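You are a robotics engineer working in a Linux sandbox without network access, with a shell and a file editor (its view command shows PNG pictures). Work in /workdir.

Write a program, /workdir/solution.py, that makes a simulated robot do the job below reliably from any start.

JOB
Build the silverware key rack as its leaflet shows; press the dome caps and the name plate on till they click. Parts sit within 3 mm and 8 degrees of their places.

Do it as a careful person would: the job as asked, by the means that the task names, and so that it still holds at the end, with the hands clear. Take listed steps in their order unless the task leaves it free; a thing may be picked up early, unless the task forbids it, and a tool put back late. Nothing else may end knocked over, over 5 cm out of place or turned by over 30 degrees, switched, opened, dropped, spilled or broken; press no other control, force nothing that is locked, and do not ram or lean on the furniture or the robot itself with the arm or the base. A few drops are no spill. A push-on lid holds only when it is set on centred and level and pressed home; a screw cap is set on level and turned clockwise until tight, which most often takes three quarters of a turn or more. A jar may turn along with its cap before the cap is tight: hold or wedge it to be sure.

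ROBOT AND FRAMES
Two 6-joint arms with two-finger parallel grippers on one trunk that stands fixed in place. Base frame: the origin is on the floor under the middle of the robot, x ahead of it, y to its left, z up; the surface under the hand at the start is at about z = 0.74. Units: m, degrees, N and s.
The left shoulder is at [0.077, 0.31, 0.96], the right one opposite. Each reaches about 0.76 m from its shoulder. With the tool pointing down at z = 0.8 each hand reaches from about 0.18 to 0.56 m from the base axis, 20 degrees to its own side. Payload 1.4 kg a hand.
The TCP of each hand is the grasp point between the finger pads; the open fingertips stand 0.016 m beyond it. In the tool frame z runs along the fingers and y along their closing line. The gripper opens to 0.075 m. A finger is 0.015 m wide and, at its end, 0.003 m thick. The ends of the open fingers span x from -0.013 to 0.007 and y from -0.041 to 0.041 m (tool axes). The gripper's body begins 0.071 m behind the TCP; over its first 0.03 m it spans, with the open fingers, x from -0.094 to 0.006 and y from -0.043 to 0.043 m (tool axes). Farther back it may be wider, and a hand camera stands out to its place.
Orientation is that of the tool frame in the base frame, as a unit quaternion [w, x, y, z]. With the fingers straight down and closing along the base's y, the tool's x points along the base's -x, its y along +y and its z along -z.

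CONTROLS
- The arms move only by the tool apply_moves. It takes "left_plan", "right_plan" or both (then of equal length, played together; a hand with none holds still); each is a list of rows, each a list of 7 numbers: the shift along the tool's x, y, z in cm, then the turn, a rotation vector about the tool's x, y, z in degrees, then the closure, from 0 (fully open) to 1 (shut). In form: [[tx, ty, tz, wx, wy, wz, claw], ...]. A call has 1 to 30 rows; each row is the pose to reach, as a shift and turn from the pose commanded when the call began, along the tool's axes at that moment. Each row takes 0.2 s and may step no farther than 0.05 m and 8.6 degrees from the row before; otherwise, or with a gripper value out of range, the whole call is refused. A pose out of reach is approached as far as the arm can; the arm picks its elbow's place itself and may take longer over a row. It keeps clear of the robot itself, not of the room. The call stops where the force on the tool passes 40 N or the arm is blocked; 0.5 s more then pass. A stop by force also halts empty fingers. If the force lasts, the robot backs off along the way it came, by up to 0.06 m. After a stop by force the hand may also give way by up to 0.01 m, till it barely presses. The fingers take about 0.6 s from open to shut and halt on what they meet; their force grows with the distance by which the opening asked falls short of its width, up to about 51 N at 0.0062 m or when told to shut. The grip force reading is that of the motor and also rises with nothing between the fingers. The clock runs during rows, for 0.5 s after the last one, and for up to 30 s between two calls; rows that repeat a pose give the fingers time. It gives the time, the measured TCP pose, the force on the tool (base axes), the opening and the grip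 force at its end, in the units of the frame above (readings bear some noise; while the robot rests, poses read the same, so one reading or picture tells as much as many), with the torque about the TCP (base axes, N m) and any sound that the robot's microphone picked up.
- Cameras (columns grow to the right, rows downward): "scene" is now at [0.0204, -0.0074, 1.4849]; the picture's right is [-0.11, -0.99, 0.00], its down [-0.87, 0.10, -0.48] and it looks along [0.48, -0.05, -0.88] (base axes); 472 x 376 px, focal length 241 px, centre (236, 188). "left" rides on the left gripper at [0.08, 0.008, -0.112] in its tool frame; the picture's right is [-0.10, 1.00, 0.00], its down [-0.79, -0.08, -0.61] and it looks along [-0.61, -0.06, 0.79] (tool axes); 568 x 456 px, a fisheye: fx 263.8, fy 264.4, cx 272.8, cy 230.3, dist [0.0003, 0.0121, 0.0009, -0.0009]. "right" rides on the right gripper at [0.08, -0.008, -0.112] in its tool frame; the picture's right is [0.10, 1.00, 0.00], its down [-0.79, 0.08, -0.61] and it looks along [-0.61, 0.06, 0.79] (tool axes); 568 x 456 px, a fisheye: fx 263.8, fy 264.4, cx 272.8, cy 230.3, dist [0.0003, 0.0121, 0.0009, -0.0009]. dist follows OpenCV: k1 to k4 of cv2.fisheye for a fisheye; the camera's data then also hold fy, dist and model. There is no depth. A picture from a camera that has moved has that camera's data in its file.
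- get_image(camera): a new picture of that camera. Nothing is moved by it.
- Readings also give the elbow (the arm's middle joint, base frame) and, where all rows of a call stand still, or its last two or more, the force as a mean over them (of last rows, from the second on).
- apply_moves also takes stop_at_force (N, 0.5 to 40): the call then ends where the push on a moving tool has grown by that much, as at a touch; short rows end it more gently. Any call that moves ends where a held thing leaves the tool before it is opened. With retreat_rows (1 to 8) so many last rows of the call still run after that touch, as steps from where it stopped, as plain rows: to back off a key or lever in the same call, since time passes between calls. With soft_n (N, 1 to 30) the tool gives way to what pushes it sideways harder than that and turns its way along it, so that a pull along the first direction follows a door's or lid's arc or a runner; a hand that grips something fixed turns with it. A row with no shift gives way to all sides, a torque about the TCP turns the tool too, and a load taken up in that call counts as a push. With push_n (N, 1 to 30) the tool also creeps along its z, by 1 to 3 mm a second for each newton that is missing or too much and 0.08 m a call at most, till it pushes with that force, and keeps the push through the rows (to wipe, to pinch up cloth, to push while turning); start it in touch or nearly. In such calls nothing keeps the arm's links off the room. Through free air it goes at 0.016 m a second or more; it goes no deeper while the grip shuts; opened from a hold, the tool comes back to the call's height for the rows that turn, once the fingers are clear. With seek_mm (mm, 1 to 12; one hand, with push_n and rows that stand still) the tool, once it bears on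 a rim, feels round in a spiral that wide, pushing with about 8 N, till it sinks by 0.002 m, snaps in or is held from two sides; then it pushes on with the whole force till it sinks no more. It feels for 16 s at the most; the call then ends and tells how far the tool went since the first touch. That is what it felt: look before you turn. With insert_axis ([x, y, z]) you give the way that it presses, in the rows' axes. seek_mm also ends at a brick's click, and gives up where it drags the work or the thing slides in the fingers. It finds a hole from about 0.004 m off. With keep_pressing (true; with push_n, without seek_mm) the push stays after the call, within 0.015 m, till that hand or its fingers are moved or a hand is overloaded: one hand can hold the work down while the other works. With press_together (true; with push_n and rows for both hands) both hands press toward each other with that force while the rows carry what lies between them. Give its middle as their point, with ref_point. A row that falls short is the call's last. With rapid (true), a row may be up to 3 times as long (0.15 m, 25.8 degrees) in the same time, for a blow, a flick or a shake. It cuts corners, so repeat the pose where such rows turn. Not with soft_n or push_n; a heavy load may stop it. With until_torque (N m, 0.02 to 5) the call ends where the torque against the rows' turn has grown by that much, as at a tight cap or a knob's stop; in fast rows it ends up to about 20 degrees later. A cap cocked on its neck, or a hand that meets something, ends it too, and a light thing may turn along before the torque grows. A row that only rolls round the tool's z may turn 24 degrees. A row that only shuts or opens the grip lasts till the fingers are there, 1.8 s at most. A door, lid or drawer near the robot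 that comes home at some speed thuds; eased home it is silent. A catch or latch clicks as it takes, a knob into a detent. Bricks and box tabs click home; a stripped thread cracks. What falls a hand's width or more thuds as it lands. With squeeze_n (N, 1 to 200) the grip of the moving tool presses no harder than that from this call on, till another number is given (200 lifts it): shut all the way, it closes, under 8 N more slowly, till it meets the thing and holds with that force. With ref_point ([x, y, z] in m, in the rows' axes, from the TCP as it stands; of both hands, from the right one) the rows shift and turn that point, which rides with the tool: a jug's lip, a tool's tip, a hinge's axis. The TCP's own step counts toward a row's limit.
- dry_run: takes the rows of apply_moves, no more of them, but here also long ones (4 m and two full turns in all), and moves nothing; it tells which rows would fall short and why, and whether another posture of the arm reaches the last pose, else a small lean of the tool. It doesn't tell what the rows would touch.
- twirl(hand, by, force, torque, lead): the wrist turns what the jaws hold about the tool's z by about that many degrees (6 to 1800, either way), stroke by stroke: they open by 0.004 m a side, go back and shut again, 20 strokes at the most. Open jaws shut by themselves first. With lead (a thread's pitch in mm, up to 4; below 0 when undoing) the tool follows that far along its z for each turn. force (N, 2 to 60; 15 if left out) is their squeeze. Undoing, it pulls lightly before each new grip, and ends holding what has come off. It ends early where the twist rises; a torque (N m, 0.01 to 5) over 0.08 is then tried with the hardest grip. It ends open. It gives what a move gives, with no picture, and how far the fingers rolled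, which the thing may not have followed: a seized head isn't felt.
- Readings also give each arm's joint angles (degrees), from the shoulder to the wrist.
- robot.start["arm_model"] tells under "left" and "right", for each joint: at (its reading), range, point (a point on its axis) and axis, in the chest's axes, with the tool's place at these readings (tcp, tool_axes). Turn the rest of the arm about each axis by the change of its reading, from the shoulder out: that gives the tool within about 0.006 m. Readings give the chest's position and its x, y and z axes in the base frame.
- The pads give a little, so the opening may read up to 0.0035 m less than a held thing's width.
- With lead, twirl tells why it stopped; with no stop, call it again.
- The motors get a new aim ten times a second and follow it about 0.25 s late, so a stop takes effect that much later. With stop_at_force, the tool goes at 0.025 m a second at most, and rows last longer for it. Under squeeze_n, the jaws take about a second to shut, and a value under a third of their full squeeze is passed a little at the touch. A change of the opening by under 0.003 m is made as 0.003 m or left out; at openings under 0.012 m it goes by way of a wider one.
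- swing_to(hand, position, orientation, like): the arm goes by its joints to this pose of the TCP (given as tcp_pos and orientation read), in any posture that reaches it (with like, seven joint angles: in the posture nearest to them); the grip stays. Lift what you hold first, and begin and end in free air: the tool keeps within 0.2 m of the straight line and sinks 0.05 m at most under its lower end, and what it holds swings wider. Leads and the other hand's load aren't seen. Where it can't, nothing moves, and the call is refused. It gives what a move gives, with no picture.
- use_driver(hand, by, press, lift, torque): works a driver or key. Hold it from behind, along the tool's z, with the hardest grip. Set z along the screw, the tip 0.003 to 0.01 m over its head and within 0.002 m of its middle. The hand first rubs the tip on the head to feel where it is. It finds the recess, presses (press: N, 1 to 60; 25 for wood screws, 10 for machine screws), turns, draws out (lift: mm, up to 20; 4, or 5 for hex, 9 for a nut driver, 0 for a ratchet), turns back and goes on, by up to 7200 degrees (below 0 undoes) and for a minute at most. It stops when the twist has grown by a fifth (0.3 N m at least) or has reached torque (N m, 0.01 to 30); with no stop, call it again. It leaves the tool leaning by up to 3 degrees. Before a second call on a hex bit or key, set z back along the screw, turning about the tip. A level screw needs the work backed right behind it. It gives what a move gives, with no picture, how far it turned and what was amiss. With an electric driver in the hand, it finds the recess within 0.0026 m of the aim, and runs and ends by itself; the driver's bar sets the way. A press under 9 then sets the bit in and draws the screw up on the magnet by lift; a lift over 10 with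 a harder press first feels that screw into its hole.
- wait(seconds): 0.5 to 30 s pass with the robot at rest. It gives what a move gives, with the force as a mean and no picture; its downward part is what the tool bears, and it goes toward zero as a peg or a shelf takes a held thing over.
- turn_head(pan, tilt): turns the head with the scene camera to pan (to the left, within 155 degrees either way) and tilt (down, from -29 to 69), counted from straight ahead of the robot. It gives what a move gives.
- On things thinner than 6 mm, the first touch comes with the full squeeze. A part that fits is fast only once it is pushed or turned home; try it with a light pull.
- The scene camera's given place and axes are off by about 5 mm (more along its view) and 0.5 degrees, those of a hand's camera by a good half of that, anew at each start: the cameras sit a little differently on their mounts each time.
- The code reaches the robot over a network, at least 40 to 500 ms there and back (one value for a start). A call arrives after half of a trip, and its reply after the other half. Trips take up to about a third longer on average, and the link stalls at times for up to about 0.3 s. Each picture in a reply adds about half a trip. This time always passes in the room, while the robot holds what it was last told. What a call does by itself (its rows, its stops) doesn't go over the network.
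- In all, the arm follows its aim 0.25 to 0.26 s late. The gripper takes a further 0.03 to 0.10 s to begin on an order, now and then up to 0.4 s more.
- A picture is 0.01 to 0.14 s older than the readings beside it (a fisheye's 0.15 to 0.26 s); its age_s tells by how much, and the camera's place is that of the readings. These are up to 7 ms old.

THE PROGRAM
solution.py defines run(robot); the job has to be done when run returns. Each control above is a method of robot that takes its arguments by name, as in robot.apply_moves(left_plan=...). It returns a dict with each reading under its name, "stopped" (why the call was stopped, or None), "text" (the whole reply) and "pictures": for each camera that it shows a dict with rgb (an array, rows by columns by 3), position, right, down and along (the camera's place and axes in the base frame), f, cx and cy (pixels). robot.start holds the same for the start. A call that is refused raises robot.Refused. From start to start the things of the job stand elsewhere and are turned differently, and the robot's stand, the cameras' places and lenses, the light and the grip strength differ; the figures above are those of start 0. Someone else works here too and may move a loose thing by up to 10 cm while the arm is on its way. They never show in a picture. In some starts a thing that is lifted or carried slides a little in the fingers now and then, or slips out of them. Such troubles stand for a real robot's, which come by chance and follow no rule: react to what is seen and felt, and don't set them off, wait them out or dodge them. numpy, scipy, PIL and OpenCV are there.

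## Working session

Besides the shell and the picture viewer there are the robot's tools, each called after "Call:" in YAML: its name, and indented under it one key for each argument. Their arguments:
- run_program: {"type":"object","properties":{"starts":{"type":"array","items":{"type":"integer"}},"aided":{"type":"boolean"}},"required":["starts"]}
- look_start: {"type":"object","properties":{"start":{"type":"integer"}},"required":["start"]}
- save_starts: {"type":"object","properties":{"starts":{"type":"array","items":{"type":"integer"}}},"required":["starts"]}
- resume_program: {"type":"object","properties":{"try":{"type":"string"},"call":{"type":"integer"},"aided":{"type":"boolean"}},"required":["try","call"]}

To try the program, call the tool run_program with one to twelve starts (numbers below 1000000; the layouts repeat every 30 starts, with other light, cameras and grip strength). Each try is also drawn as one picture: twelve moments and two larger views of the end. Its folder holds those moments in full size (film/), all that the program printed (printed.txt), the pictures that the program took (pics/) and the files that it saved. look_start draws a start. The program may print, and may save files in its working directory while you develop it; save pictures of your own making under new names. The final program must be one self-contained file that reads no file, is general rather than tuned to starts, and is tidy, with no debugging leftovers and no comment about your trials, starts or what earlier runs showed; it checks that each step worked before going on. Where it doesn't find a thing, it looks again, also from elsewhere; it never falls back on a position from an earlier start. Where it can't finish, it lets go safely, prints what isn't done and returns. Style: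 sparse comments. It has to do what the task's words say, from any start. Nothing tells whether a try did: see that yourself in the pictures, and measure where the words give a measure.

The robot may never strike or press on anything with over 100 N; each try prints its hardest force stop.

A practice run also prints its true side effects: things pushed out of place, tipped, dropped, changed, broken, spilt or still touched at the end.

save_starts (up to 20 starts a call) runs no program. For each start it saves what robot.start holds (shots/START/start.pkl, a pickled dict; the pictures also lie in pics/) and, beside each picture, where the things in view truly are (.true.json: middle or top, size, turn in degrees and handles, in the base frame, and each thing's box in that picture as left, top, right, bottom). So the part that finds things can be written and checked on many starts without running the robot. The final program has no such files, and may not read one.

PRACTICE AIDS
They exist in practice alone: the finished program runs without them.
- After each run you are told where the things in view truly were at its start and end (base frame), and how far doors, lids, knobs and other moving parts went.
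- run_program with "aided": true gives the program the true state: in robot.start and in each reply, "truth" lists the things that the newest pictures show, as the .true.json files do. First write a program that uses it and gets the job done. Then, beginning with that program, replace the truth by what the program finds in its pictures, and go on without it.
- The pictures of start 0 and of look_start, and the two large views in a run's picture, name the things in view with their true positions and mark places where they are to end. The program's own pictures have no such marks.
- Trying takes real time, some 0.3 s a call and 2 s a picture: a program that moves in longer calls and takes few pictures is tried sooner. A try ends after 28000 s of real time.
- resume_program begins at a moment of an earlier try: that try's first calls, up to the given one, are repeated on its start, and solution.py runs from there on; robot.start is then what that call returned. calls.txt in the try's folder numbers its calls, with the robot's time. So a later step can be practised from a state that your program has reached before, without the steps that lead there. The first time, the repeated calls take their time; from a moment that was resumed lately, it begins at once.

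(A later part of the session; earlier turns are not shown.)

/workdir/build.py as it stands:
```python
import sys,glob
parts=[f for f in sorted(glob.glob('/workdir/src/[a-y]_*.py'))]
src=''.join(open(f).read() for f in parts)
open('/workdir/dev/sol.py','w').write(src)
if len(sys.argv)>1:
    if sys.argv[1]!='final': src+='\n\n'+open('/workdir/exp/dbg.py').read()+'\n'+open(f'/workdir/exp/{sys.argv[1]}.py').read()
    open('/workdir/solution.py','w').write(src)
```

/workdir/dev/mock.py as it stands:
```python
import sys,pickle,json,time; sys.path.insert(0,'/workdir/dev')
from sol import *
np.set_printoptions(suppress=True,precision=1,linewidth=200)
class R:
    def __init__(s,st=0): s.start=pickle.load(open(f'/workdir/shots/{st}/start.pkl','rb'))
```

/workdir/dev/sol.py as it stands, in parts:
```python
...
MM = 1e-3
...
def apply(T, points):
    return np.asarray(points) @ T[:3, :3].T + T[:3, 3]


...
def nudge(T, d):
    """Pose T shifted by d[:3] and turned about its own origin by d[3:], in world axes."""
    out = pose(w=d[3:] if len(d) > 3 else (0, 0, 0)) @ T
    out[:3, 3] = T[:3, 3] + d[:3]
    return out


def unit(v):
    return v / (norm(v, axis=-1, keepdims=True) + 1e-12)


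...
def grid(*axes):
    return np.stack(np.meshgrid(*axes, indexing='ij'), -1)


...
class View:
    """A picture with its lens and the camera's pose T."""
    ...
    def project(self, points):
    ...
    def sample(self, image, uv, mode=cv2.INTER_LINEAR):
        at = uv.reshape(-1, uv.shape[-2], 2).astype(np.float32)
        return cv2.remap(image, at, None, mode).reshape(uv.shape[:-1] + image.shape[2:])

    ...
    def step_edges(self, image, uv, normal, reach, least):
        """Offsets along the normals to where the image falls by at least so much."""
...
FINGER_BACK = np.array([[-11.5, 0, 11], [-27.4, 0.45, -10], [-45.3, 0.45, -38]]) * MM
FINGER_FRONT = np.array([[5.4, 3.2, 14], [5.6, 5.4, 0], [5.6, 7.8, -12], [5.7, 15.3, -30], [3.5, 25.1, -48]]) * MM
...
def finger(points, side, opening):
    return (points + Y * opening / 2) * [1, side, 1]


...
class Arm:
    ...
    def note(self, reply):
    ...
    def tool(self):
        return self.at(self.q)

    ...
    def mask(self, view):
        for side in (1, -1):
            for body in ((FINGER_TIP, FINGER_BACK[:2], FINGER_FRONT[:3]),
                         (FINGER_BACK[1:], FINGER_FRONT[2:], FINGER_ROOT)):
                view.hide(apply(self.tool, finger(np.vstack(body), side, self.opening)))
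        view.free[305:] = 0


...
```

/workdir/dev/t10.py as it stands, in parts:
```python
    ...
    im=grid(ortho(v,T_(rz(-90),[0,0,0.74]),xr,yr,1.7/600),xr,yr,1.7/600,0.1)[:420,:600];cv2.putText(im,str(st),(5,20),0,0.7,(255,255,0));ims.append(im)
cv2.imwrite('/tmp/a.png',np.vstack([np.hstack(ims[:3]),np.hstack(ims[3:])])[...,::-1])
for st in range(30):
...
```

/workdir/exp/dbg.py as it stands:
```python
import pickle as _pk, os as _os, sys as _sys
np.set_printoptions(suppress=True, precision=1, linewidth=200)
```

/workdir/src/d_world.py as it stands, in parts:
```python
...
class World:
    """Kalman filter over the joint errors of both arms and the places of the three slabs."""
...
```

Call:
run_program:
  starts: [34,36,38,41,48,49,52,53,57,59]
  aided: true

```text
start 34: the program ran to its end; ended at 89 s after 55 calls; force stops 0; side effects: none; picture: runs/011_start34/film.png
truly, at the start (base frame, m): key rack plank middle [0.465, -0.063, 0.749], turned -93.0 degrees; spoon hook middle [0.535, 0.223, 0.769], turned -81.0 degrees; fork hook middle [0.453, 0.376, 0.768], turned 73.0 degrees; fork hook middle [0.529, 0.282, 0.769], turned -81.0 degrees; spoon hook middle [0.545, 0.164, 0.769], turned -81.0 degrees; dome cap middle [0.546, -0.463, 0.747], turned 107.0 degrees; dome cap middle [0.548, -0.254, 0.755], turned 94.0 degrees; dome cap middle [0.589, -0.244, 0.747], turned -153.0 degrees; dome cap middle [0.417, -0.432, 0.747], turned -58.0 degrees; name plate middle [0.545, -0.35, 0.762], turned -90.0 degrees; trim board middle [0.51, -0.35, 0.75], turned -90.0 degrees; hook board middle [0.534, 0.253, 0.744], turned -81.0 degrees
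truly, at the end (base frame, m): key rack plank middle [0.465, -0.063, 0.749], turned -93.0 degrees; spoon hook middle [0.535, 0.223, 0.769], turned -81.0 degrees; fork hook middle [0.453, 0.376, 0.768], turned 73.0 degrees; fork hook middle [0.529, 0.282, 0.769], turned -81.0 degrees; spoon hook middle [0.545, 0.164, 0.769], turned -81.0 degrees; dome cap middle [0.469, -0.501, 0.747], turned 115.0 degrees; dome cap middle [0.548, -0.254, 0.755], turned 94.0 degrees; dome cap middle [0.589, -0.244, 0.747], turned -153.0 degrees; dome cap middle [0.417, -0.432, 0.747], turned -58.0 degrees; name plate middle [0.545, -0.35, 0.762], turned -90.0 degrees; trim board middle [0.51, -0.35, 0.75], turned -90.0 degrees; hook board middle [0.534, 0.253, 0.744], turned -81.0 degrees

start 36: the program ran to its end; ended at 89 s after 55 calls; force stops 0; side effects: none; picture: runs/011_start36/film.png
truly, at the start (base frame, m): key rack plank middle [0.463, 0.022, 0.749], turned 10.0 degrees; spoon hook middle [0.506, 0.305, 0.769], turned -90.0 degrees; fork hook middle [0.509, 0.425, 0.769], turned -90.0 degrees; fork hook middle [0.509, 0.365, 0.769], turned -90.0 degrees; spoon hook middle [0.592, 0.198, 0.764], turned 93.0 degrees; dome cap middle [0.602, -0.335, 0.748], turned -15.0 degrees; dome cap middle [0.463, -0.36, 0.747], turned 146.0 degrees; dome cap middle [0.433, -0.191, 0.747], turned -149.0 degrees; dome cap middle [0.587, -0.207, 0.747], turned 2.0 degrees; name plate middle [0.545, -0.25, 0.762], turned -90.0 degrees; hook board middle [0.51, 0.335, 0.744], turned -90.0 degrees; trim board middle [0.51, -0.25, 0.75], turned -90.0 degrees
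truly, at the end (base frame, m): key rack plank middle [0.463, 0.022, 0.749], turned 10.0 degrees; spoon hook middle [0.506, 0.305, 0.769], turned -90.0 degrees; fork hook middle [0.509, 0.425, 0.769], turned -90.0 degrees; fork hook middle [0.509, 0.365, 0.769], turned -90.0 degrees; spoon hook middle [0.592, 0.198, 0.764], turned 93.0 degrees; dome cap middle [0.602, -0.335, 0.748], turned -15.0 degrees; dome cap middle [0.463, -0.36, 0.747], turned 146.0 degrees; dome cap middle [0.433, -0.191, 0.747], turned -149.0 degrees; dome cap middle [0.587, -0.207, 0.747], turned 2.0 degrees; name plate middle [0.545, -0.25, 0.762], turned -90.0 degrees; hook board middle [0.51, 0.335, 0.744], turned -90.0 degrees; trim board middle [0.51, -0.25, 0.75], turned -90.0 degrees

start 38: the program ran to its end; ended at 110 s after 55 calls; force stops 0; side effects: none; picture: runs/011_start38/film.png
truly, at the start (base frame, m): key rack plank middle [0.478, 0.098, 0.749], turned -12.0 degrees; spoon hook middle [0.513, 0.353, 0.769], turned -85.0 degrees; fork hook middle [0.505, 0.472, 0.769], turned -85.0 degrees; fork hook middle [0.531, 0.527, 0.764], turned 102.0 degrees; spoon hook middle [0.519, 0.293, 0.769], turned -85.0 degrees; dome cap middle [0.528, -0.075, 0.747], turned 45.0 degrees; dome cap middle [0.481, -0.251, 0.755], turned -108.0 degrees; dome cap middle [0.509, -0.312, 0.747], turned 106.0 degrees; dome cap middle [0.435, -0.109, 0.751], turned -35.0 degrees; name plate middle [0.545, -0.2, 0.762], turned -90.0 degrees; trim board middle [0.51, -0.2, 0.75], turned -90.0 degrees; hook board middle [0.514, 0.383, 0.744], turned -85.0 degrees
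truly, at the end (base frame, m): key rack plank middle [0.478, 0.098, 0.749], turned -12.0 degrees; spoon hook middle [0.513, 0.353, 0.769], turned -85.0 degrees; fork hook middle [0.505, 0.472, 0.769], turned -85.0 degrees; fork hook middle [0.531, 0.527, 0.764], turned 102.0 degrees; spoon hook middle [0.519, 0.293, 0.769], turned -85.0 degrees; dome cap middle [0.528, -0.075, 0.747], turned 45.0 degrees; dome cap middle [0.481, -0.251, 0.755], turned -108.0 degrees; dome cap middle [0.509, -0.312, 0.747], turned 106.0 degrees; dome cap middle [0.435, -0.109, 0.751], turned -35.0 degrees; name plate middle [0.545, -0.2, 0.762], turned -90.0 degrees; hook board middle [0.514, 0.383, 0.744], turned -85.0 degrees; trim board middle [0.51, -0.2, 0.75], turned -90.0 degrees

start 41: the program ran to its end; ended at 98 s after 55 calls; force stops 0; side effects: none; picture: runs/011_start41/film.png
truly, at the start (base frame, m): key rack plank middle [0.5, -0.125, 0.749], turned -180.0 degrees; spoon hook middle [0.509, 0.177, 0.769], turned -95.0 degrees; fork hook middle [0.597, 0.188, 0.764], turned 4.0 degrees; fork hook middle [0.517, 0.236, 0.769], turned -95.0 degrees; spoon hook middle [0.503, 0.117, 0.769], turned -95.0 degrees; dome cap middle [0.416, -0.432, 0.747], turned 170.0 degrees; dome cap middle [0.585, -0.395, 0.751], turned -47.0 degrees; dome cap middle [0.433, -0.387, 0.747], turned -104.0 degrees; dome cap middle [0.46, -0.255, 0.755], turned 92.0 degrees; name plate middle [0.545, -0.35, 0.762], turned -90.0 degrees; hook board middle [0.515, 0.206, 0.744], turned -95.0 degrees; trim board middle [0.51, -0.35, 0.75], turned -90.0 degrees
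truly, at the end (base frame, m): key rack plank middle [0.5, -0.125, 0.749], turned -180.0 degrees; spoon hook middle [0.509, 0.177, 0.769], turned -95.0 degrees; fork hook middle [0.597, 0.188, 0.764], turned 4.0 degrees; fork hook middle [0.517, 0.236, 0.769], turned -95.0 degrees; spoon hook middle [0.503, 0.117, 0.769], turned -95.0 degrees; dome cap middle [0.416, -0.432, 0.747], turned 170.0 degrees; dome cap middle [0.585, -0.395, 0.751], turned -47.0 degrees; dome cap middle [0.433, -0.387, 0.747], turned -104.0 degrees; dome cap middle [0.46, -0.255, 0.755], turned 92.0 degrees; name plate middle [0.545, -0.35, 0.762], turned -90.0 degrees; trim board middle [0.51, -0.35, 0.75], turned -90.0 degrees; hook board middle [0.515, 0.206, 0.744], turned -95.0 degrees

start 48: the program ran to its end; ended at 95 s after 55 calls; force stops 0; side effects: none; picture: runs/011_start48/film.png
truly, at the start (base frame, m): key rack plank middle [0.496, 0.016, 0.749], turned 136.0 degrees; spoon hook middle [0.517, 0.283, 0.769], turned -89.0 degrees; fork hook middle [0.448, 0.435, 0.769], turned -105.0 degrees; fork hook middle [0.663, 0.472, 0.761], turned 5.0 degrees; spoon hook middle [0.518, 0.223, 0.769], turned -89.0 degrees; dome cap middle [0.501, -0.276, 0.755], turned -163.0 degrees; dome cap middle [0.585, -0.164, 0.751], turned 178.0 degrees; dome cap middle [0.433, -0.353, 0.747], turned 71.0 degrees; dome cap middle [0.586, -0.317, 0.747], turned -11.0 degrees; name plate middle [0.545, -0.25, 0.762], turned -90.0 degrees; hook board middle [0.52, 0.313, 0.744], turned -89.0 degrees; trim board middle [0.51, -0.25, 0.75], turned -90.0 degrees
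truly, at the end (base frame, m): key rack plank middle [0.496, 0.016, 0.749], turned 136.0 degrees; spoon hook middle [0.517, 0.283, 0.769], turned -89.0 degrees; fork hook middle [0.448, 0.435, 0.769], turned -105.0 degrees; fork hook middle [0.663, 0.472, 0.761], turned 5.0 degrees; spoon hook middle [0.518, 0.223, 0.769], turned -89.0 degrees; dome cap middle [0.501, -0.276, 0.755], turned -163.0 degrees; dome cap middle [0.585, -0.164, 0.751], turned 178.0 degrees; dome cap middle [0.433, -0.353, 0.747], turned 71.0 degrees; dome cap middle [0.586, -0.317, 0.747], turned -11.0 degrees; name plate middle [0.545, -0.25, 0.762], turned -90.0 degrees; hook board middle [0.52, 0.313, 0.744], turned -89.0 degrees; trim board middle [0.51, -0.25, 0.75], turned -90.0 degrees

start 49: the program ran to its end; ended at 93 s after 55 calls; force stops 0; side effects: none; picture: runs/011_start49/film.png
truly, at the start (base frame, m): key rack plank middle [0.466, -0.064, 0.749], turned 178.0 degrees; spoon hook middle [0.51, 0.218, 0.769], turned -88.0 degrees; fork hook middle [0.442, 0.37, 0.77], turned -104.0 degrees; fork hook middle [0.612, 0.3, 0.752], turned 85.0 degrees; spoon hook middle [0.512, 0.159, 0.769], turned -88.0 degrees; dome cap middle [0.499, -0.461, 0.747], turned 29.0 degrees; dome cap middle [0.492, -0.292, 0.755], turned 56.0 degrees; dome cap middle [0.478, -0.374, 0.755], turned -90.0 degrees; dome cap middle [0.586, -0.416, 0.747], turned 1.0 degrees; name plate middle [0.545, -0.35, 0.762], turned -90.0 degrees; trim board middle [0.51, -0.35, 0.75], turned -90.0 degrees; hook board middle [0.512, 0.249, 0.744], turned -88.0 degrees
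truly, at the end (base frame, m): key rack plank middle [0.466, -0.064, 0.749], turned 178.0 degrees; spoon hook middle [0.51, 0.218, 0.769], turned -88.0 degrees; fork hook middle [0.442, 0.37, 0.77], turned -104.0 degrees; fork hook middle [0.612, 0.3, 0.752], turned 85.0 degrees; spoon hook middle [0.512, 0.159, 0.769], turned -88.0 degrees; dome cap middle [0.499, -0.461, 0.747], turned 29.0 degrees; dome cap middle [0.492, -0.292, 0.755], turned 56.0 degrees; dome cap middle [0.478, -0.374, 0.755], turned -90.0 degrees; dome cap middle [0.586, -0.416, 0.747], turned 1.0 degrees; name plate middle [0.545, -0.35, 0.762], turned -90.0 degrees; trim board middle [0.51, -0.35, 0.75], turned -90.0 degrees; hook board middle [0.512, 0.249, 0.744], turned -88.0 degrees

start 52: the program ran to its end; ended at 77 s after 55 calls; force stops 0; side effects: none; picture: runs/011_start52/film.png
truly, at the start (base frame, m): key rack plank middle [0.463, 0.15, 0.749], turned -26.0 degrees; spoon hook middle [0.542, 0.437, 0.769], turned -74.0 degrees; fork hook middle [0.513, 0.57, 0.769], turned 83.0 degrees; fork hook middle [0.529, 0.496, 0.769], turned -74.0 degrees; spoon hook middle [0.558, 0.38, 0.769], turned -74.0 degrees; dome cap middle [0.461, -0.099, 0.755], turned 35.0 degrees; dome cap middle [0.52, -0.042, 0.755], turned 73.0 degrees; dome cap middle [0.442, -0.18, 0.755], turned -20.0 degrees; dome cap middle [0.438, -0.255, 0.747], turned -8.0 degrees; name plate middle [0.539, -0.129, 0.762], turned -91.0 degrees; trim board middle [0.504, -0.128, 0.75], turned -91.0 degrees; hook board middle [0.538, 0.467, 0.744], turned -74.0 degrees
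truly, at the end (base frame, m): key rack plank middle [0.463, 0.15, 0.749], turned -26.0 degrees; spoon hook middle [0.542, 0.437, 0.769], turned -74.0 degrees; fork hook middle [0.513, 0.57, 0.769], turned 83.0 degrees; fork hook middle [0.529, 0.496, 0.769], turned -74.0 degrees; spoon hook middle [0.558, 0.38, 0.769], turned -74.0 degrees; dome cap middle [0.461, -0.099, 0.755], turned 35.0 degrees; dome cap middle [0.52, -0.042, 0.755], turned 73.0 degrees; dome cap middle [0.442, -0.18, 0.755], turned -20.0 degrees; dome cap middle [0.438, -0.255, 0.747], turned -8.0 degrees; name plate middle [0.539, -0.129, 0.762], turned -91.0 degrees; trim board middle [0.504, -0.128, 0.75], turned -91.0 degrees

start 53: the program ran to its end; ended at 93 s after 55 calls; force stops 0; side effects: none; picture: runs/011_start53/film.png
truly, at the start (base frame, m): key rack plank middle [0.468, -0.013, 0.749], turned -3.0 degrees; spoon hook middle [0.569, 0.315, 0.769], turned -82.0 degrees; fork hook middle [0.532, 0.481, 0.767], turned -61.0 degrees; fork hook middle [0.564, 0.375, 0.769], turned -82.0 degrees; spoon hook middle [0.578, 0.255, 0.769], turned -82.0 degrees; dome cap middle [0.587, -0.341, 0.747], turned 61.0 degrees; dome cap middle [0.496, -0.196, 0.755], turned 80.0 degrees; dome cap middle [0.518, -0.34, 0.755], turned 28.0 degrees; dome cap middle [0.585, -0.189, 0.751], turned -144.0 degrees; name plate middle [0.545, -0.25, 0.762], turned -90.0 degrees; trim board middle [0.51, -0.25, 0.75], turned -90.0 degrees; hook board middle [0.569, 0.345, 0.744], turned -82.0 degrees
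truly, at the end (base frame, m): key rack plank middle [0.468, -0.013, 0.749], turned -3.0 degrees; spoon hook middle [0.569, 0.315, 0.769], turned -82.0 degrees; fork hook middle [0.532, 0.481, 0.767], turned -61.0 degrees; fork hook middle [0.564, 0.375, 0.769], turned -82.0 degrees; spoon hook middle [0.578, 0.255, 0.769], turned -82.0 degrees; dome cap middle [0.587, -0.341, 0.747], turned 61.0 degrees; dome cap middle [0.496, -0.196, 0.755], turned 80.0 degrees; dome cap middle [0.518, -0.34, 0.755], turned 28.0 degrees; name plate middle [0.545, -0.25, 0.762], turned -90.0 degrees; trim board middle [0.51, -0.25, 0.75], turned -90.0 degrees; hook board middle [0.569, 0.345, 0.744], turned -82.0 degrees

start 57: the program ran to its end; ended at 96 s after 55 calls; force stops 0; side effects: none; picture: runs/011_start57/film.png
truly, at the start (base frame, m): key rack plank middle [0.467, -0.022, 0.749], turned 164.0 degrees; spoon hook middle [0.546, 0.264, 0.769], turned -104.0 degrees; fork hook middle [0.577, 0.38, 0.769], turned -104.0 degrees; fork hook middle [0.563, 0.322, 0.769], turned -104.0 degrees; spoon hook middle [0.532, 0.206, 0.769], turned -104.0 degrees; dome cap middle [0.516, -0.425, 0.747], turned -25.0 degrees; dome cap middle [0.415, -0.245, 0.747], turned 129.0 degrees; dome cap middle [0.587, -0.4, 0.747], turned 101.0 degrees; dome cap middle [0.437, -0.406, 0.747], turned 141.0 degrees; name plate middle [0.545, -0.3, 0.762], turned -90.0 degrees; trim board middle [0.51, -0.3, 0.75], turned -90.0 degrees; hook board middle [0.557, 0.292, 0.744], turned -104.0 degrees
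truly, at the end (base frame, m): key rack plank middle [0.467, -0.022, 0.749], turned 164.0 degrees; spoon hook middle [0.546, 0.264, 0.769], turned -104.0 degrees; fork hook middle [0.576, 0.38, 0.769], turned -102.0 degrees; fork hook middle [0.562, 0.322, 0.769], turned -99.0 degrees; spoon hook middle [0.532, 0.206, 0.769], turned -104.0 degrees; dome cap middle [0.516, -0.425, 0.747], turned -25.0 degrees; dome cap middle [0.415, -0.245, 0.747], turned 129.0 degrees; dome cap middle [0.587, -0.4, 0.747], turned 101.0 degrees; dome cap middle [0.437, -0.406, 0.747], turned 141.0 degrees; name plate middle [0.545, -0.3, 0.762], turned -90.0 degrees; trim board middle [0.51, -0.3, 0.75], turned -90.0 degrees; hook board middle [0.557, 0.292, 0.744], turned -104.0 degrees

start 59: the program ran to its end; ended at 91 s after 55 calls; force stops 0; side effects: none; picture: runs/011_start59/film.png
truly, at the start (base frame, m): key rack plank middle [0.477, 0.018, 0.749], turned 6.0 degrees; spoon hook middle [0.506, 0.305, 0.769], turned -90.0 degrees; fork hook middle [0.495, 0.475, 0.766], turned -118.0 degrees; fork hook middle [0.51, 0.365, 0.769], turned -90.0 degrees; spoon hook middle [0.56, 0.196, 0.767], turned -5.0 degrees; dome cap middle [0.552, -0.151, 0.755], turned 40.0 degrees; dome cap middle [0.447, -0.292, 0.755], turned -97.0 degrees; dome cap middle [0.548, -0.359, 0.747], turned 88.0 degrees; dome cap middle [0.443, -0.359, 0.747], turned -42.0 degrees; name plate middle [0.544, -0.235, 0.762], turned -96.0 degrees; hook board middle [0.51, 0.335, 0.744], turned -90.0 degrees; trim board middle [0.509, -0.231, 0.75], turned -96.0 degrees
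truly, at the end (base frame, m): key rack plank middle [0.477, 0.018, 0.749], turned 6.0 degrees; spoon hook middle [0.506, 0.305, 0.769], turned -90.0 degrees; fork hook middle [0.495, 0.475, 0.766], turned -118.0 degrees; fork hook middle [0.51, 0.395, 0.769], turned -89.0 degrees; spoon hook middle [0.56, 0.196, 0.767], turned -5.0 degrees; dome cap middle [0.552, -0.151, 0.755], turned 40.0 degrees; dome cap middle [0.447, -0.292, 0.755], turned -97.0 degrees; dome cap middle [0.548, -0.359, 0.747], turned 88.0 degrees; dome cap middle [0.443, -0.359, 0.747], turned -42.0 degrees; name plate middle [0.544, -0.235, 0.762], turned -96.0 degrees; trim board middle [0.509, -0.231, 0.75], turned -96.0 degrees; hook board middle [0.51, 0.335, 0.744], turned -90.0 degrees
```

```bash
cd /workdir && cat >> src/d_world.py <<'E'


def finger_outline(opening):
    """Points and tangents, in tool axes, of the finger edges that show against the background."""
    points, tangents = [], []
    for side in (1, -1):
        lines = [finger(line, side, opening) for line in (FINGER_BACK, FINGER_FRONT[::-1])]
        for a, b in [pair for line in lines for pair in zip(line, line[1:])]:
            points += [a + t * (b - a) for t in (0.125, 0.375, 0.625, 0.875)]
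            tangents += [unit(b - a) * side * (1 if a[0] < 0 else 1)] * 4
    return np.array(points), np.array(tangents)
E
cat > dev/ds.py <<'E'
from mock import *
import glob
def load(st,run='011'):
    D=pickle.load(open(glob.glob(f'/workdir/runs/{run}_start{st}/data.pkl')[0],'rb'))
    r=R();r.start=D['start'];return D,r
STS=[34,36,38,41,48,49,52,53,57,59]
def crop(v,uv,size=300,half=None,extra=None,gain=1.3):
    c=(uv.min(0)+uv.max(0))/2;h=half or (uv.max(0)-uv.min(0)).max()/2+6;s=size/2/h
    M=np.array([[s,0,size/2-s*c[0]],[0,s,size/2-s*c[1]]])
    im=np.clip(cv2.warpAffine(v.rgb*gain,M,(size,size),flags=cv2.INTER_CUBIC),0,255).astype(np.uint8)
    for p in uv@M[:,:2].T+M[:,2]: cv2.circle(im,(int(round(p[0])),int(round(p[1]))),0,(0,80,255),-1)
    if extra: cv2.putText(im,extra,(2,12),0,0.4,(255,255,0))
    return im
def sheet(ims,cols,out='/tmp/a.png'):
    ims=list(ims)
    while len(ims)%cols: ims.append(ims[0]*0)
    cv2.imwrite(out,np.vstack([np.hstack(ims[i:i+cols]) for i in range(0,len(ims),cols)])[...,::-1])
E
cat > /tmp/v.py <<'E'
import sys; sys.path.insert(0,'/workdir/dev')
from ds import *
ims=[]
for st,i in ((34,0),(36,7),(38,4),(41,6)):
    D,r=load(st);w=World(r);d=D['views'][i];a=w.arms[d['side']=='right'];a.note(d['reply']);v=View(d['pic']);a.mount=inv(a.read)@v.T;v.T=a.tool@a.mount;a.mask(v)
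    v.rgb[...,0]+=(v.free==0)*25
    P,_=finger_outline(a.opening);im=np.clip(cv2.resize(v.rgb*1.5,None,fx=2,fy=2),0,255).astype(np.uint8)
    for p in v.project(apply(a.tool,P))*2+.5: cv2.circle(im,(int(round(p[0])),int(round(p[1]))),1,(0,200,255),-1)
    ims.append(im[330:700,170:950])
sheet(ims,2)
E
python3 /tmp/v.py
```

```text
Traceback (most recent call last):
  File "/tmp/v.py", line 7, in <module>
    P,_=finger_outline(a.opening);im=np.clip(cv2.resize(v.rgb*1.5,None,fx=2,fy=2),0,255).astype(np.uint8)
        ^^^^^^^^^^^^^^
NameError: name 'finger_outline' is not defined
```

View /tmp/a.png

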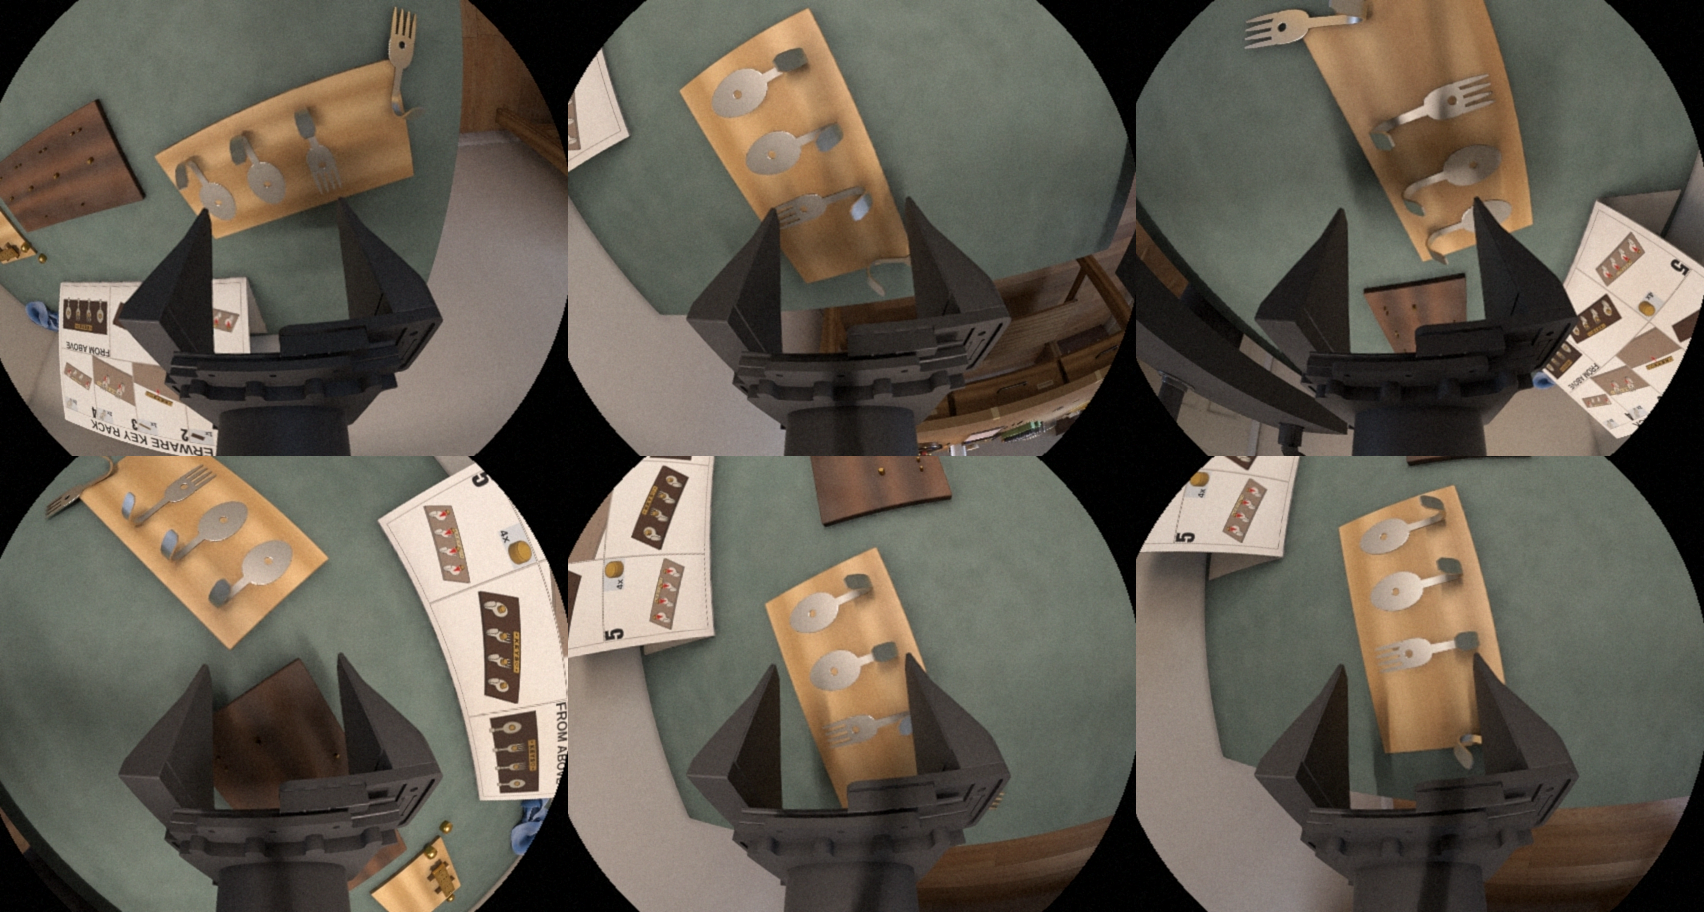

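```bash
cd /workdir && sed -i '1a import subprocess; subprocess.run(["python3","/workdir/build.py"])' dev/mock.py && rm /tmp/a.png && python3 /tmp/v.py
```

```text
(no output)
```

View /tmp/a.png

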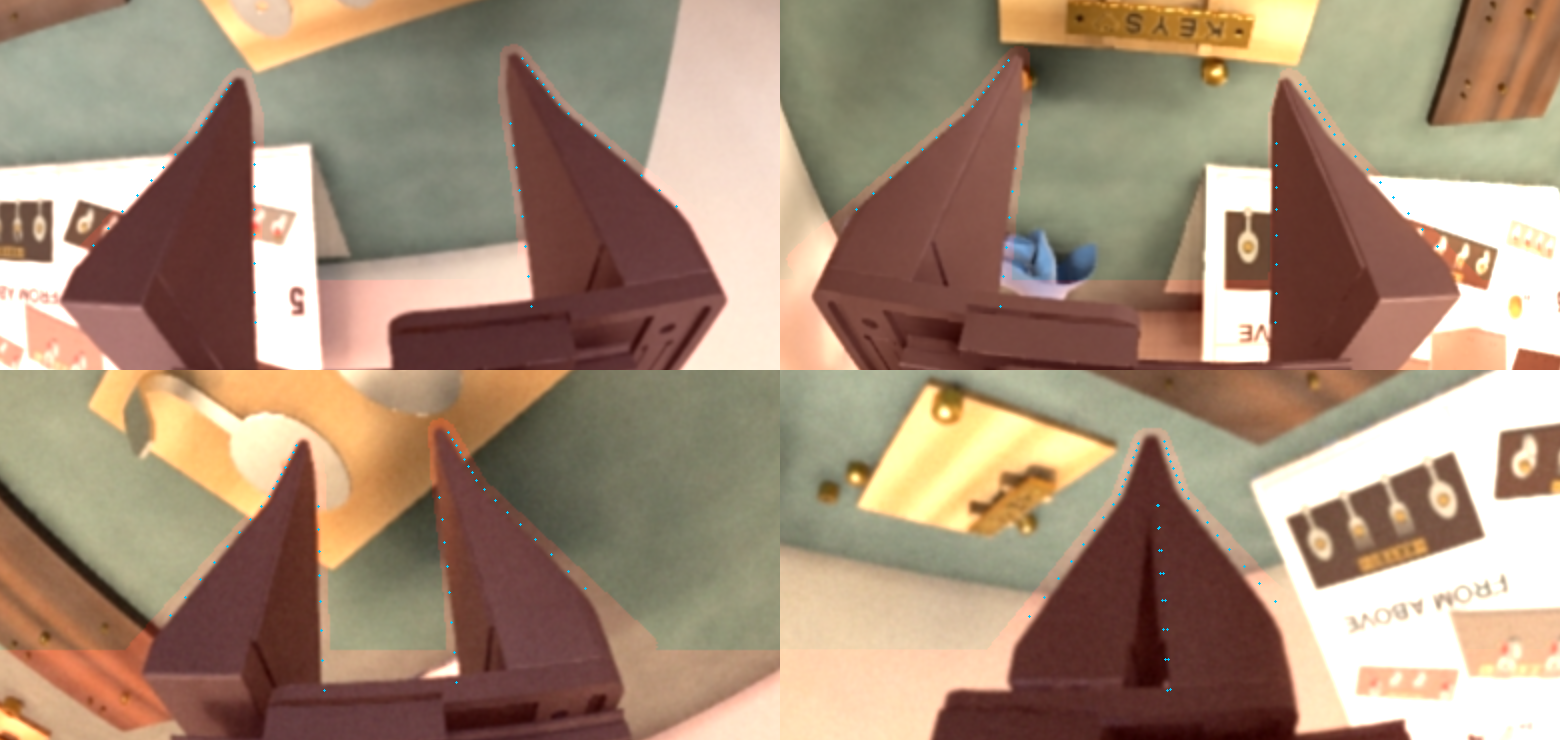

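```bash
cd /workdir && cat > dev/u2.py <<'E'
from ds import *
from scipy.optimize import least_squares
from scipy.sparse import lil_matrix
cams=[]
def mk(pic,a,reply):
    a.note(reply);v=View(pic);v.M=inv(a.read)@v.T;v.w=a.opening;v.dark=-np.log(v.rgb.mean(-1)+8);v.free[292:]=0;v.side=a.side
    del v.red,v.yellow
    return v
for st in STS:
    D,r=load(st);w=World(r)
    for a in w.arms: cams.append([mk(d['pic'],a,d['reply']) for d in D['views'] if d['side']==a.side])
for st in range(30):
    r=R(st);w=World(r)
    for a in w.arms: cams.append([mk(r.start['pictures'][a.side],a,r.start)])
Ms={s:np.mean([v.M for c in cams for v in c if v.side==s],0) for s in('left','right')}
for s in Ms: print(s,Ms[s][:3,3]*1e3,np.std([v.M for c in cams for v in c if v.side==s],0)[:3,3]*1e3)
ZB=np.array([14,5,-10,-24.]);ZF=np.array([15,8,0,-7,-14,-28,-40.])
x0=np.r_[np.interp(-ZB,[-14,-11,10,38],[-9.5,-11.5,-27.4,-45.3]),np.zeros(4),np.full(7,5.6),np.interp(-ZF,[-15,0,12,30,48],[3,5.4,7.8,15.3,25.1]),5.6];NP=len(x0)
def model(x,w):
    B=np.c_[x[:4],x[4:8],ZB];F=np.c_[x[8:15],x[15:22],ZF];P=[];T=[];W=[]
    for s in(1,-1):
        for L,n,ww in((B,4,w>0.02),(F[::-1],2,1)):
            L=finger(L*MM,s,w);t=((np.arange(n)+.5)/n)[:,None]
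            for a,b in zip(L,L[1:]): P.append(a+t*(b-a));T.append(np.tile(unit(a-b)*s,(n,1)));W+=[ww]*n
        P.append(finger(np.array([[x[22],1.2,16]])*MM,s,w));T.append([-Y]);W.append(3)
    return np.vstack(P),np.vstack(T),np.array(W,float)
def setT(v,t): v.T=nudge(v.M,t)
t=np.zeros((len(cams),3))
G=grid(*[np.arange(-n,n+1)*1.5*MM for n in(6,5,9)]).reshape(-1,3)
for k,c in enumerate(cams):
    sc=0
    for v in c:
        if v.w<0.07: continue
        setT(v,np.zeros(3));P,T,W=model(x0,v.w);uv,n,_=v.lines(P,T);U=v.project(P[None]-G[:,None])
        sc=sc+(np.clip(v.sample(v.dark,U-2*n)-v.sample(v.dark,U+2*n),-.4,.4)*W).sum(1)
    t[k]=G[sc.argmax()]
    if k==0: print('sign',sc.max(),sc.min())
print(t.mean(0)*1e3,t.std(0)*1e3)
x=np.r_[x0,t.ravel()*1e3]
for L in(3,3,2,2):
    obs=[]
    for k,c in enumerate(cams):
        for v in c:
            setT(v,x[NP+3*k:NP+3*k+3]*MM);P,T,W=model(x,v.w);uv,n,_=v.lines(P,T);d,ok=v.step_edges(v.dark,uv,n,L,0.15)
            obs.append((k,v,n,(uv*n).sum(1)+d,W*ok))
    def f(x):
        o=[];cache={}
        for k,v,n,tg,W in obs:
            setT(v,x[NP+3*k:NP+3*k+3]*MM);key=round(v.w,4)
            if key not in cache: cache[key]=model(x,v.w)[0]
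            o.append(((v.project(cache[key])*n).sum(1)-tg)*W)
        return np.concatenate(o+[(x[:NP]-x0)*0.02,x[NP:]*0.02,x[NP:].reshape(-1,3).mean(0)*0])
    n=len(obs[0][2]);S=lil_matrix((len(obs)*n+len(x)+3,len(x)),dtype=int)
    for i,o in enumerate(obs): S[i*n:i*n+n,:NP]=1;S[i*n:i*n+n,NP+3*o[0]:NP+3*o[0]+3]=1
    for i in range(len(x)): S[len(obs)*n+i,i]=1
    r=least_squares(f,x,jac_sparsity=S,loss='soft_l1',f_scale=.3,max_nfev=25);x=r.x
    t=x[NP:].reshape(-1,3);print(np.median(np.abs(r.fun[r.fun!=0])).round(3),t.mean(0),t.std(0))
np.set_printoptions(precision=2)
print(np.c_[x[:4],x[4:8],ZB].round(1).tolist(),np.c_[x[8:15],x[15:22],ZF].round(1).tolist(),x[22]);print(t[:20].T);print(t[0::2].mean(0),t[1::2].mean(0))
E
cd dev; time python3 u2.py
```

```text
left [  79.9    7.9 -110.9] [0.6 0.6 0.2]
right [  80.    -7.9 -111. ] [0.3 0.4 0.2]
sign 8.401564359664917 -65.30645948648453
[ 3.6  0.2 -5.1] [6.  5.2 8.3]
0.84 [ 2.5 -0.3 -3.6] [ 7.1  5.  11.8]
0.854 [ 2.  -0.2  0.5] [ 7.4  5.  11.7]
0.597 [ 1.7 -0.2  3.5] [ 7.9  5.1 12.9]
0.564 [ 1.3 -0.3  4.9] [ 7.9  5.4 14.3]
[[-4.9, -1.1, 14.0], [-2.0, -2.7, 5.0], [-26.7, -3.8, -10.0], [-25.8, -7.7, -24.0]] [[5.8, 1.6, 15.0], [7.4, 1.0, 8.0], [8.9, 0.4, 0.0], [10.8, -0.1, -7.0], [6.5, 2.7, -14.0], [9.9, 15.8, -28.0], [-15.6, 49.8, -40.0]] 7.352831895101858
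[[  9.15  10.2   -0.04  -7.58  -6.09   0.77   8.8    4.8  -11.06   3.61  -3.79  -3.16  -0.54   0.75  16.63  -2.58  10.8    3.89  -4.4    1.84]
 [ -3.33   3.91   5.02  -1.95   4.39  -1.94   0.25  -2.61   5.76  -3.02  -6.17  -2.62   0.84  -0.86   1.68  -2.9    1.03   3.14   5.58  -1.81]
 [  5.86   7.56   7.67  17.64  21.46  -1.77 -11.38   8.7   19.94  -1.01  -3.43  12.85  -7.13   4.     2.3   17.98 -14.58   2.93  13.24   2.37]]
[-0.2  -1.17  8.34] [2.87 0.59 1.39]
real	0m34.082s
user	0m43.897s
sys	0m1.738s
```

```bash
cd /workdir/dev && sed -i 's/unit(a-b)\*s/unit(b-a)*s/; s/T.append(\[-Y\])/T.append([Y])/' u2.py && time python3 u2.py
```

```text
left [  79.9    7.9 -110.9] [0.6 0.6 0.2]
right [  80.    -7.9 -111. ] [0.3 0.4 0.2]
sign 65.30645948648453 -8.401564359664917
[-1.1  0.1  4. ] [2.7 1.6 3.6]
0.224 [-0.9  0.1  3.8] [2.6 1.7 2.7]
0.222 [-0.9  0.1  4.4] [2.6 1.7 2.7]
0.217 [-0.8  0.1  4.6] [2.6 1.7 2.7]
0.22 [-0.8  0.1  4.8] [2.6 1.7 2.7]
[[-10.7, -0.1, 14.0], [-18.4, -0.1, 5.0], [-32.7, 1.0, -10.0], [-45.5, 1.8, -24.0]] [[5.9, 3.3, 15.0], [6.1, 4.4, 8.0], [6.0, 5.9, 0.0], [6.1, 7.0, -7.0], [6.4, 9.6, -14.0], [6.3, 15.6, -28.0], [6.3, 20.6, -40.0]] 4.2434608487365795
[[-0.31 -0.15 -1.06  1.69  0.24 -3.25 -1.18  3.19 -5.19 -0.36 -2.31 -0.88 -4.17 -2.68 -2.59  2.12 -2.05 -6.93 -3.79 -2.55]
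 [-0.08  1.77 -0.09  0.95  0.95 -1.67  0.1  -2.01  1.83 -2.7   0.5   0.02 -2.52 -0.75  0.03  0.25  1.2  -0.21  1.55 -1.85]
 [ 6.1  10.54  4.65  2.58  5.    3.81  7.33  3.25  4.78  6.08  9.02  1.98 10.13  6.07  5.72  1.69  3.82  9.06  4.69  6.66]]
[-0.86  0.29  4.77] [-0.74 -0.04  4.78]
real	0m34.335s
user	0m43.677s
sys	0m1.315s
```

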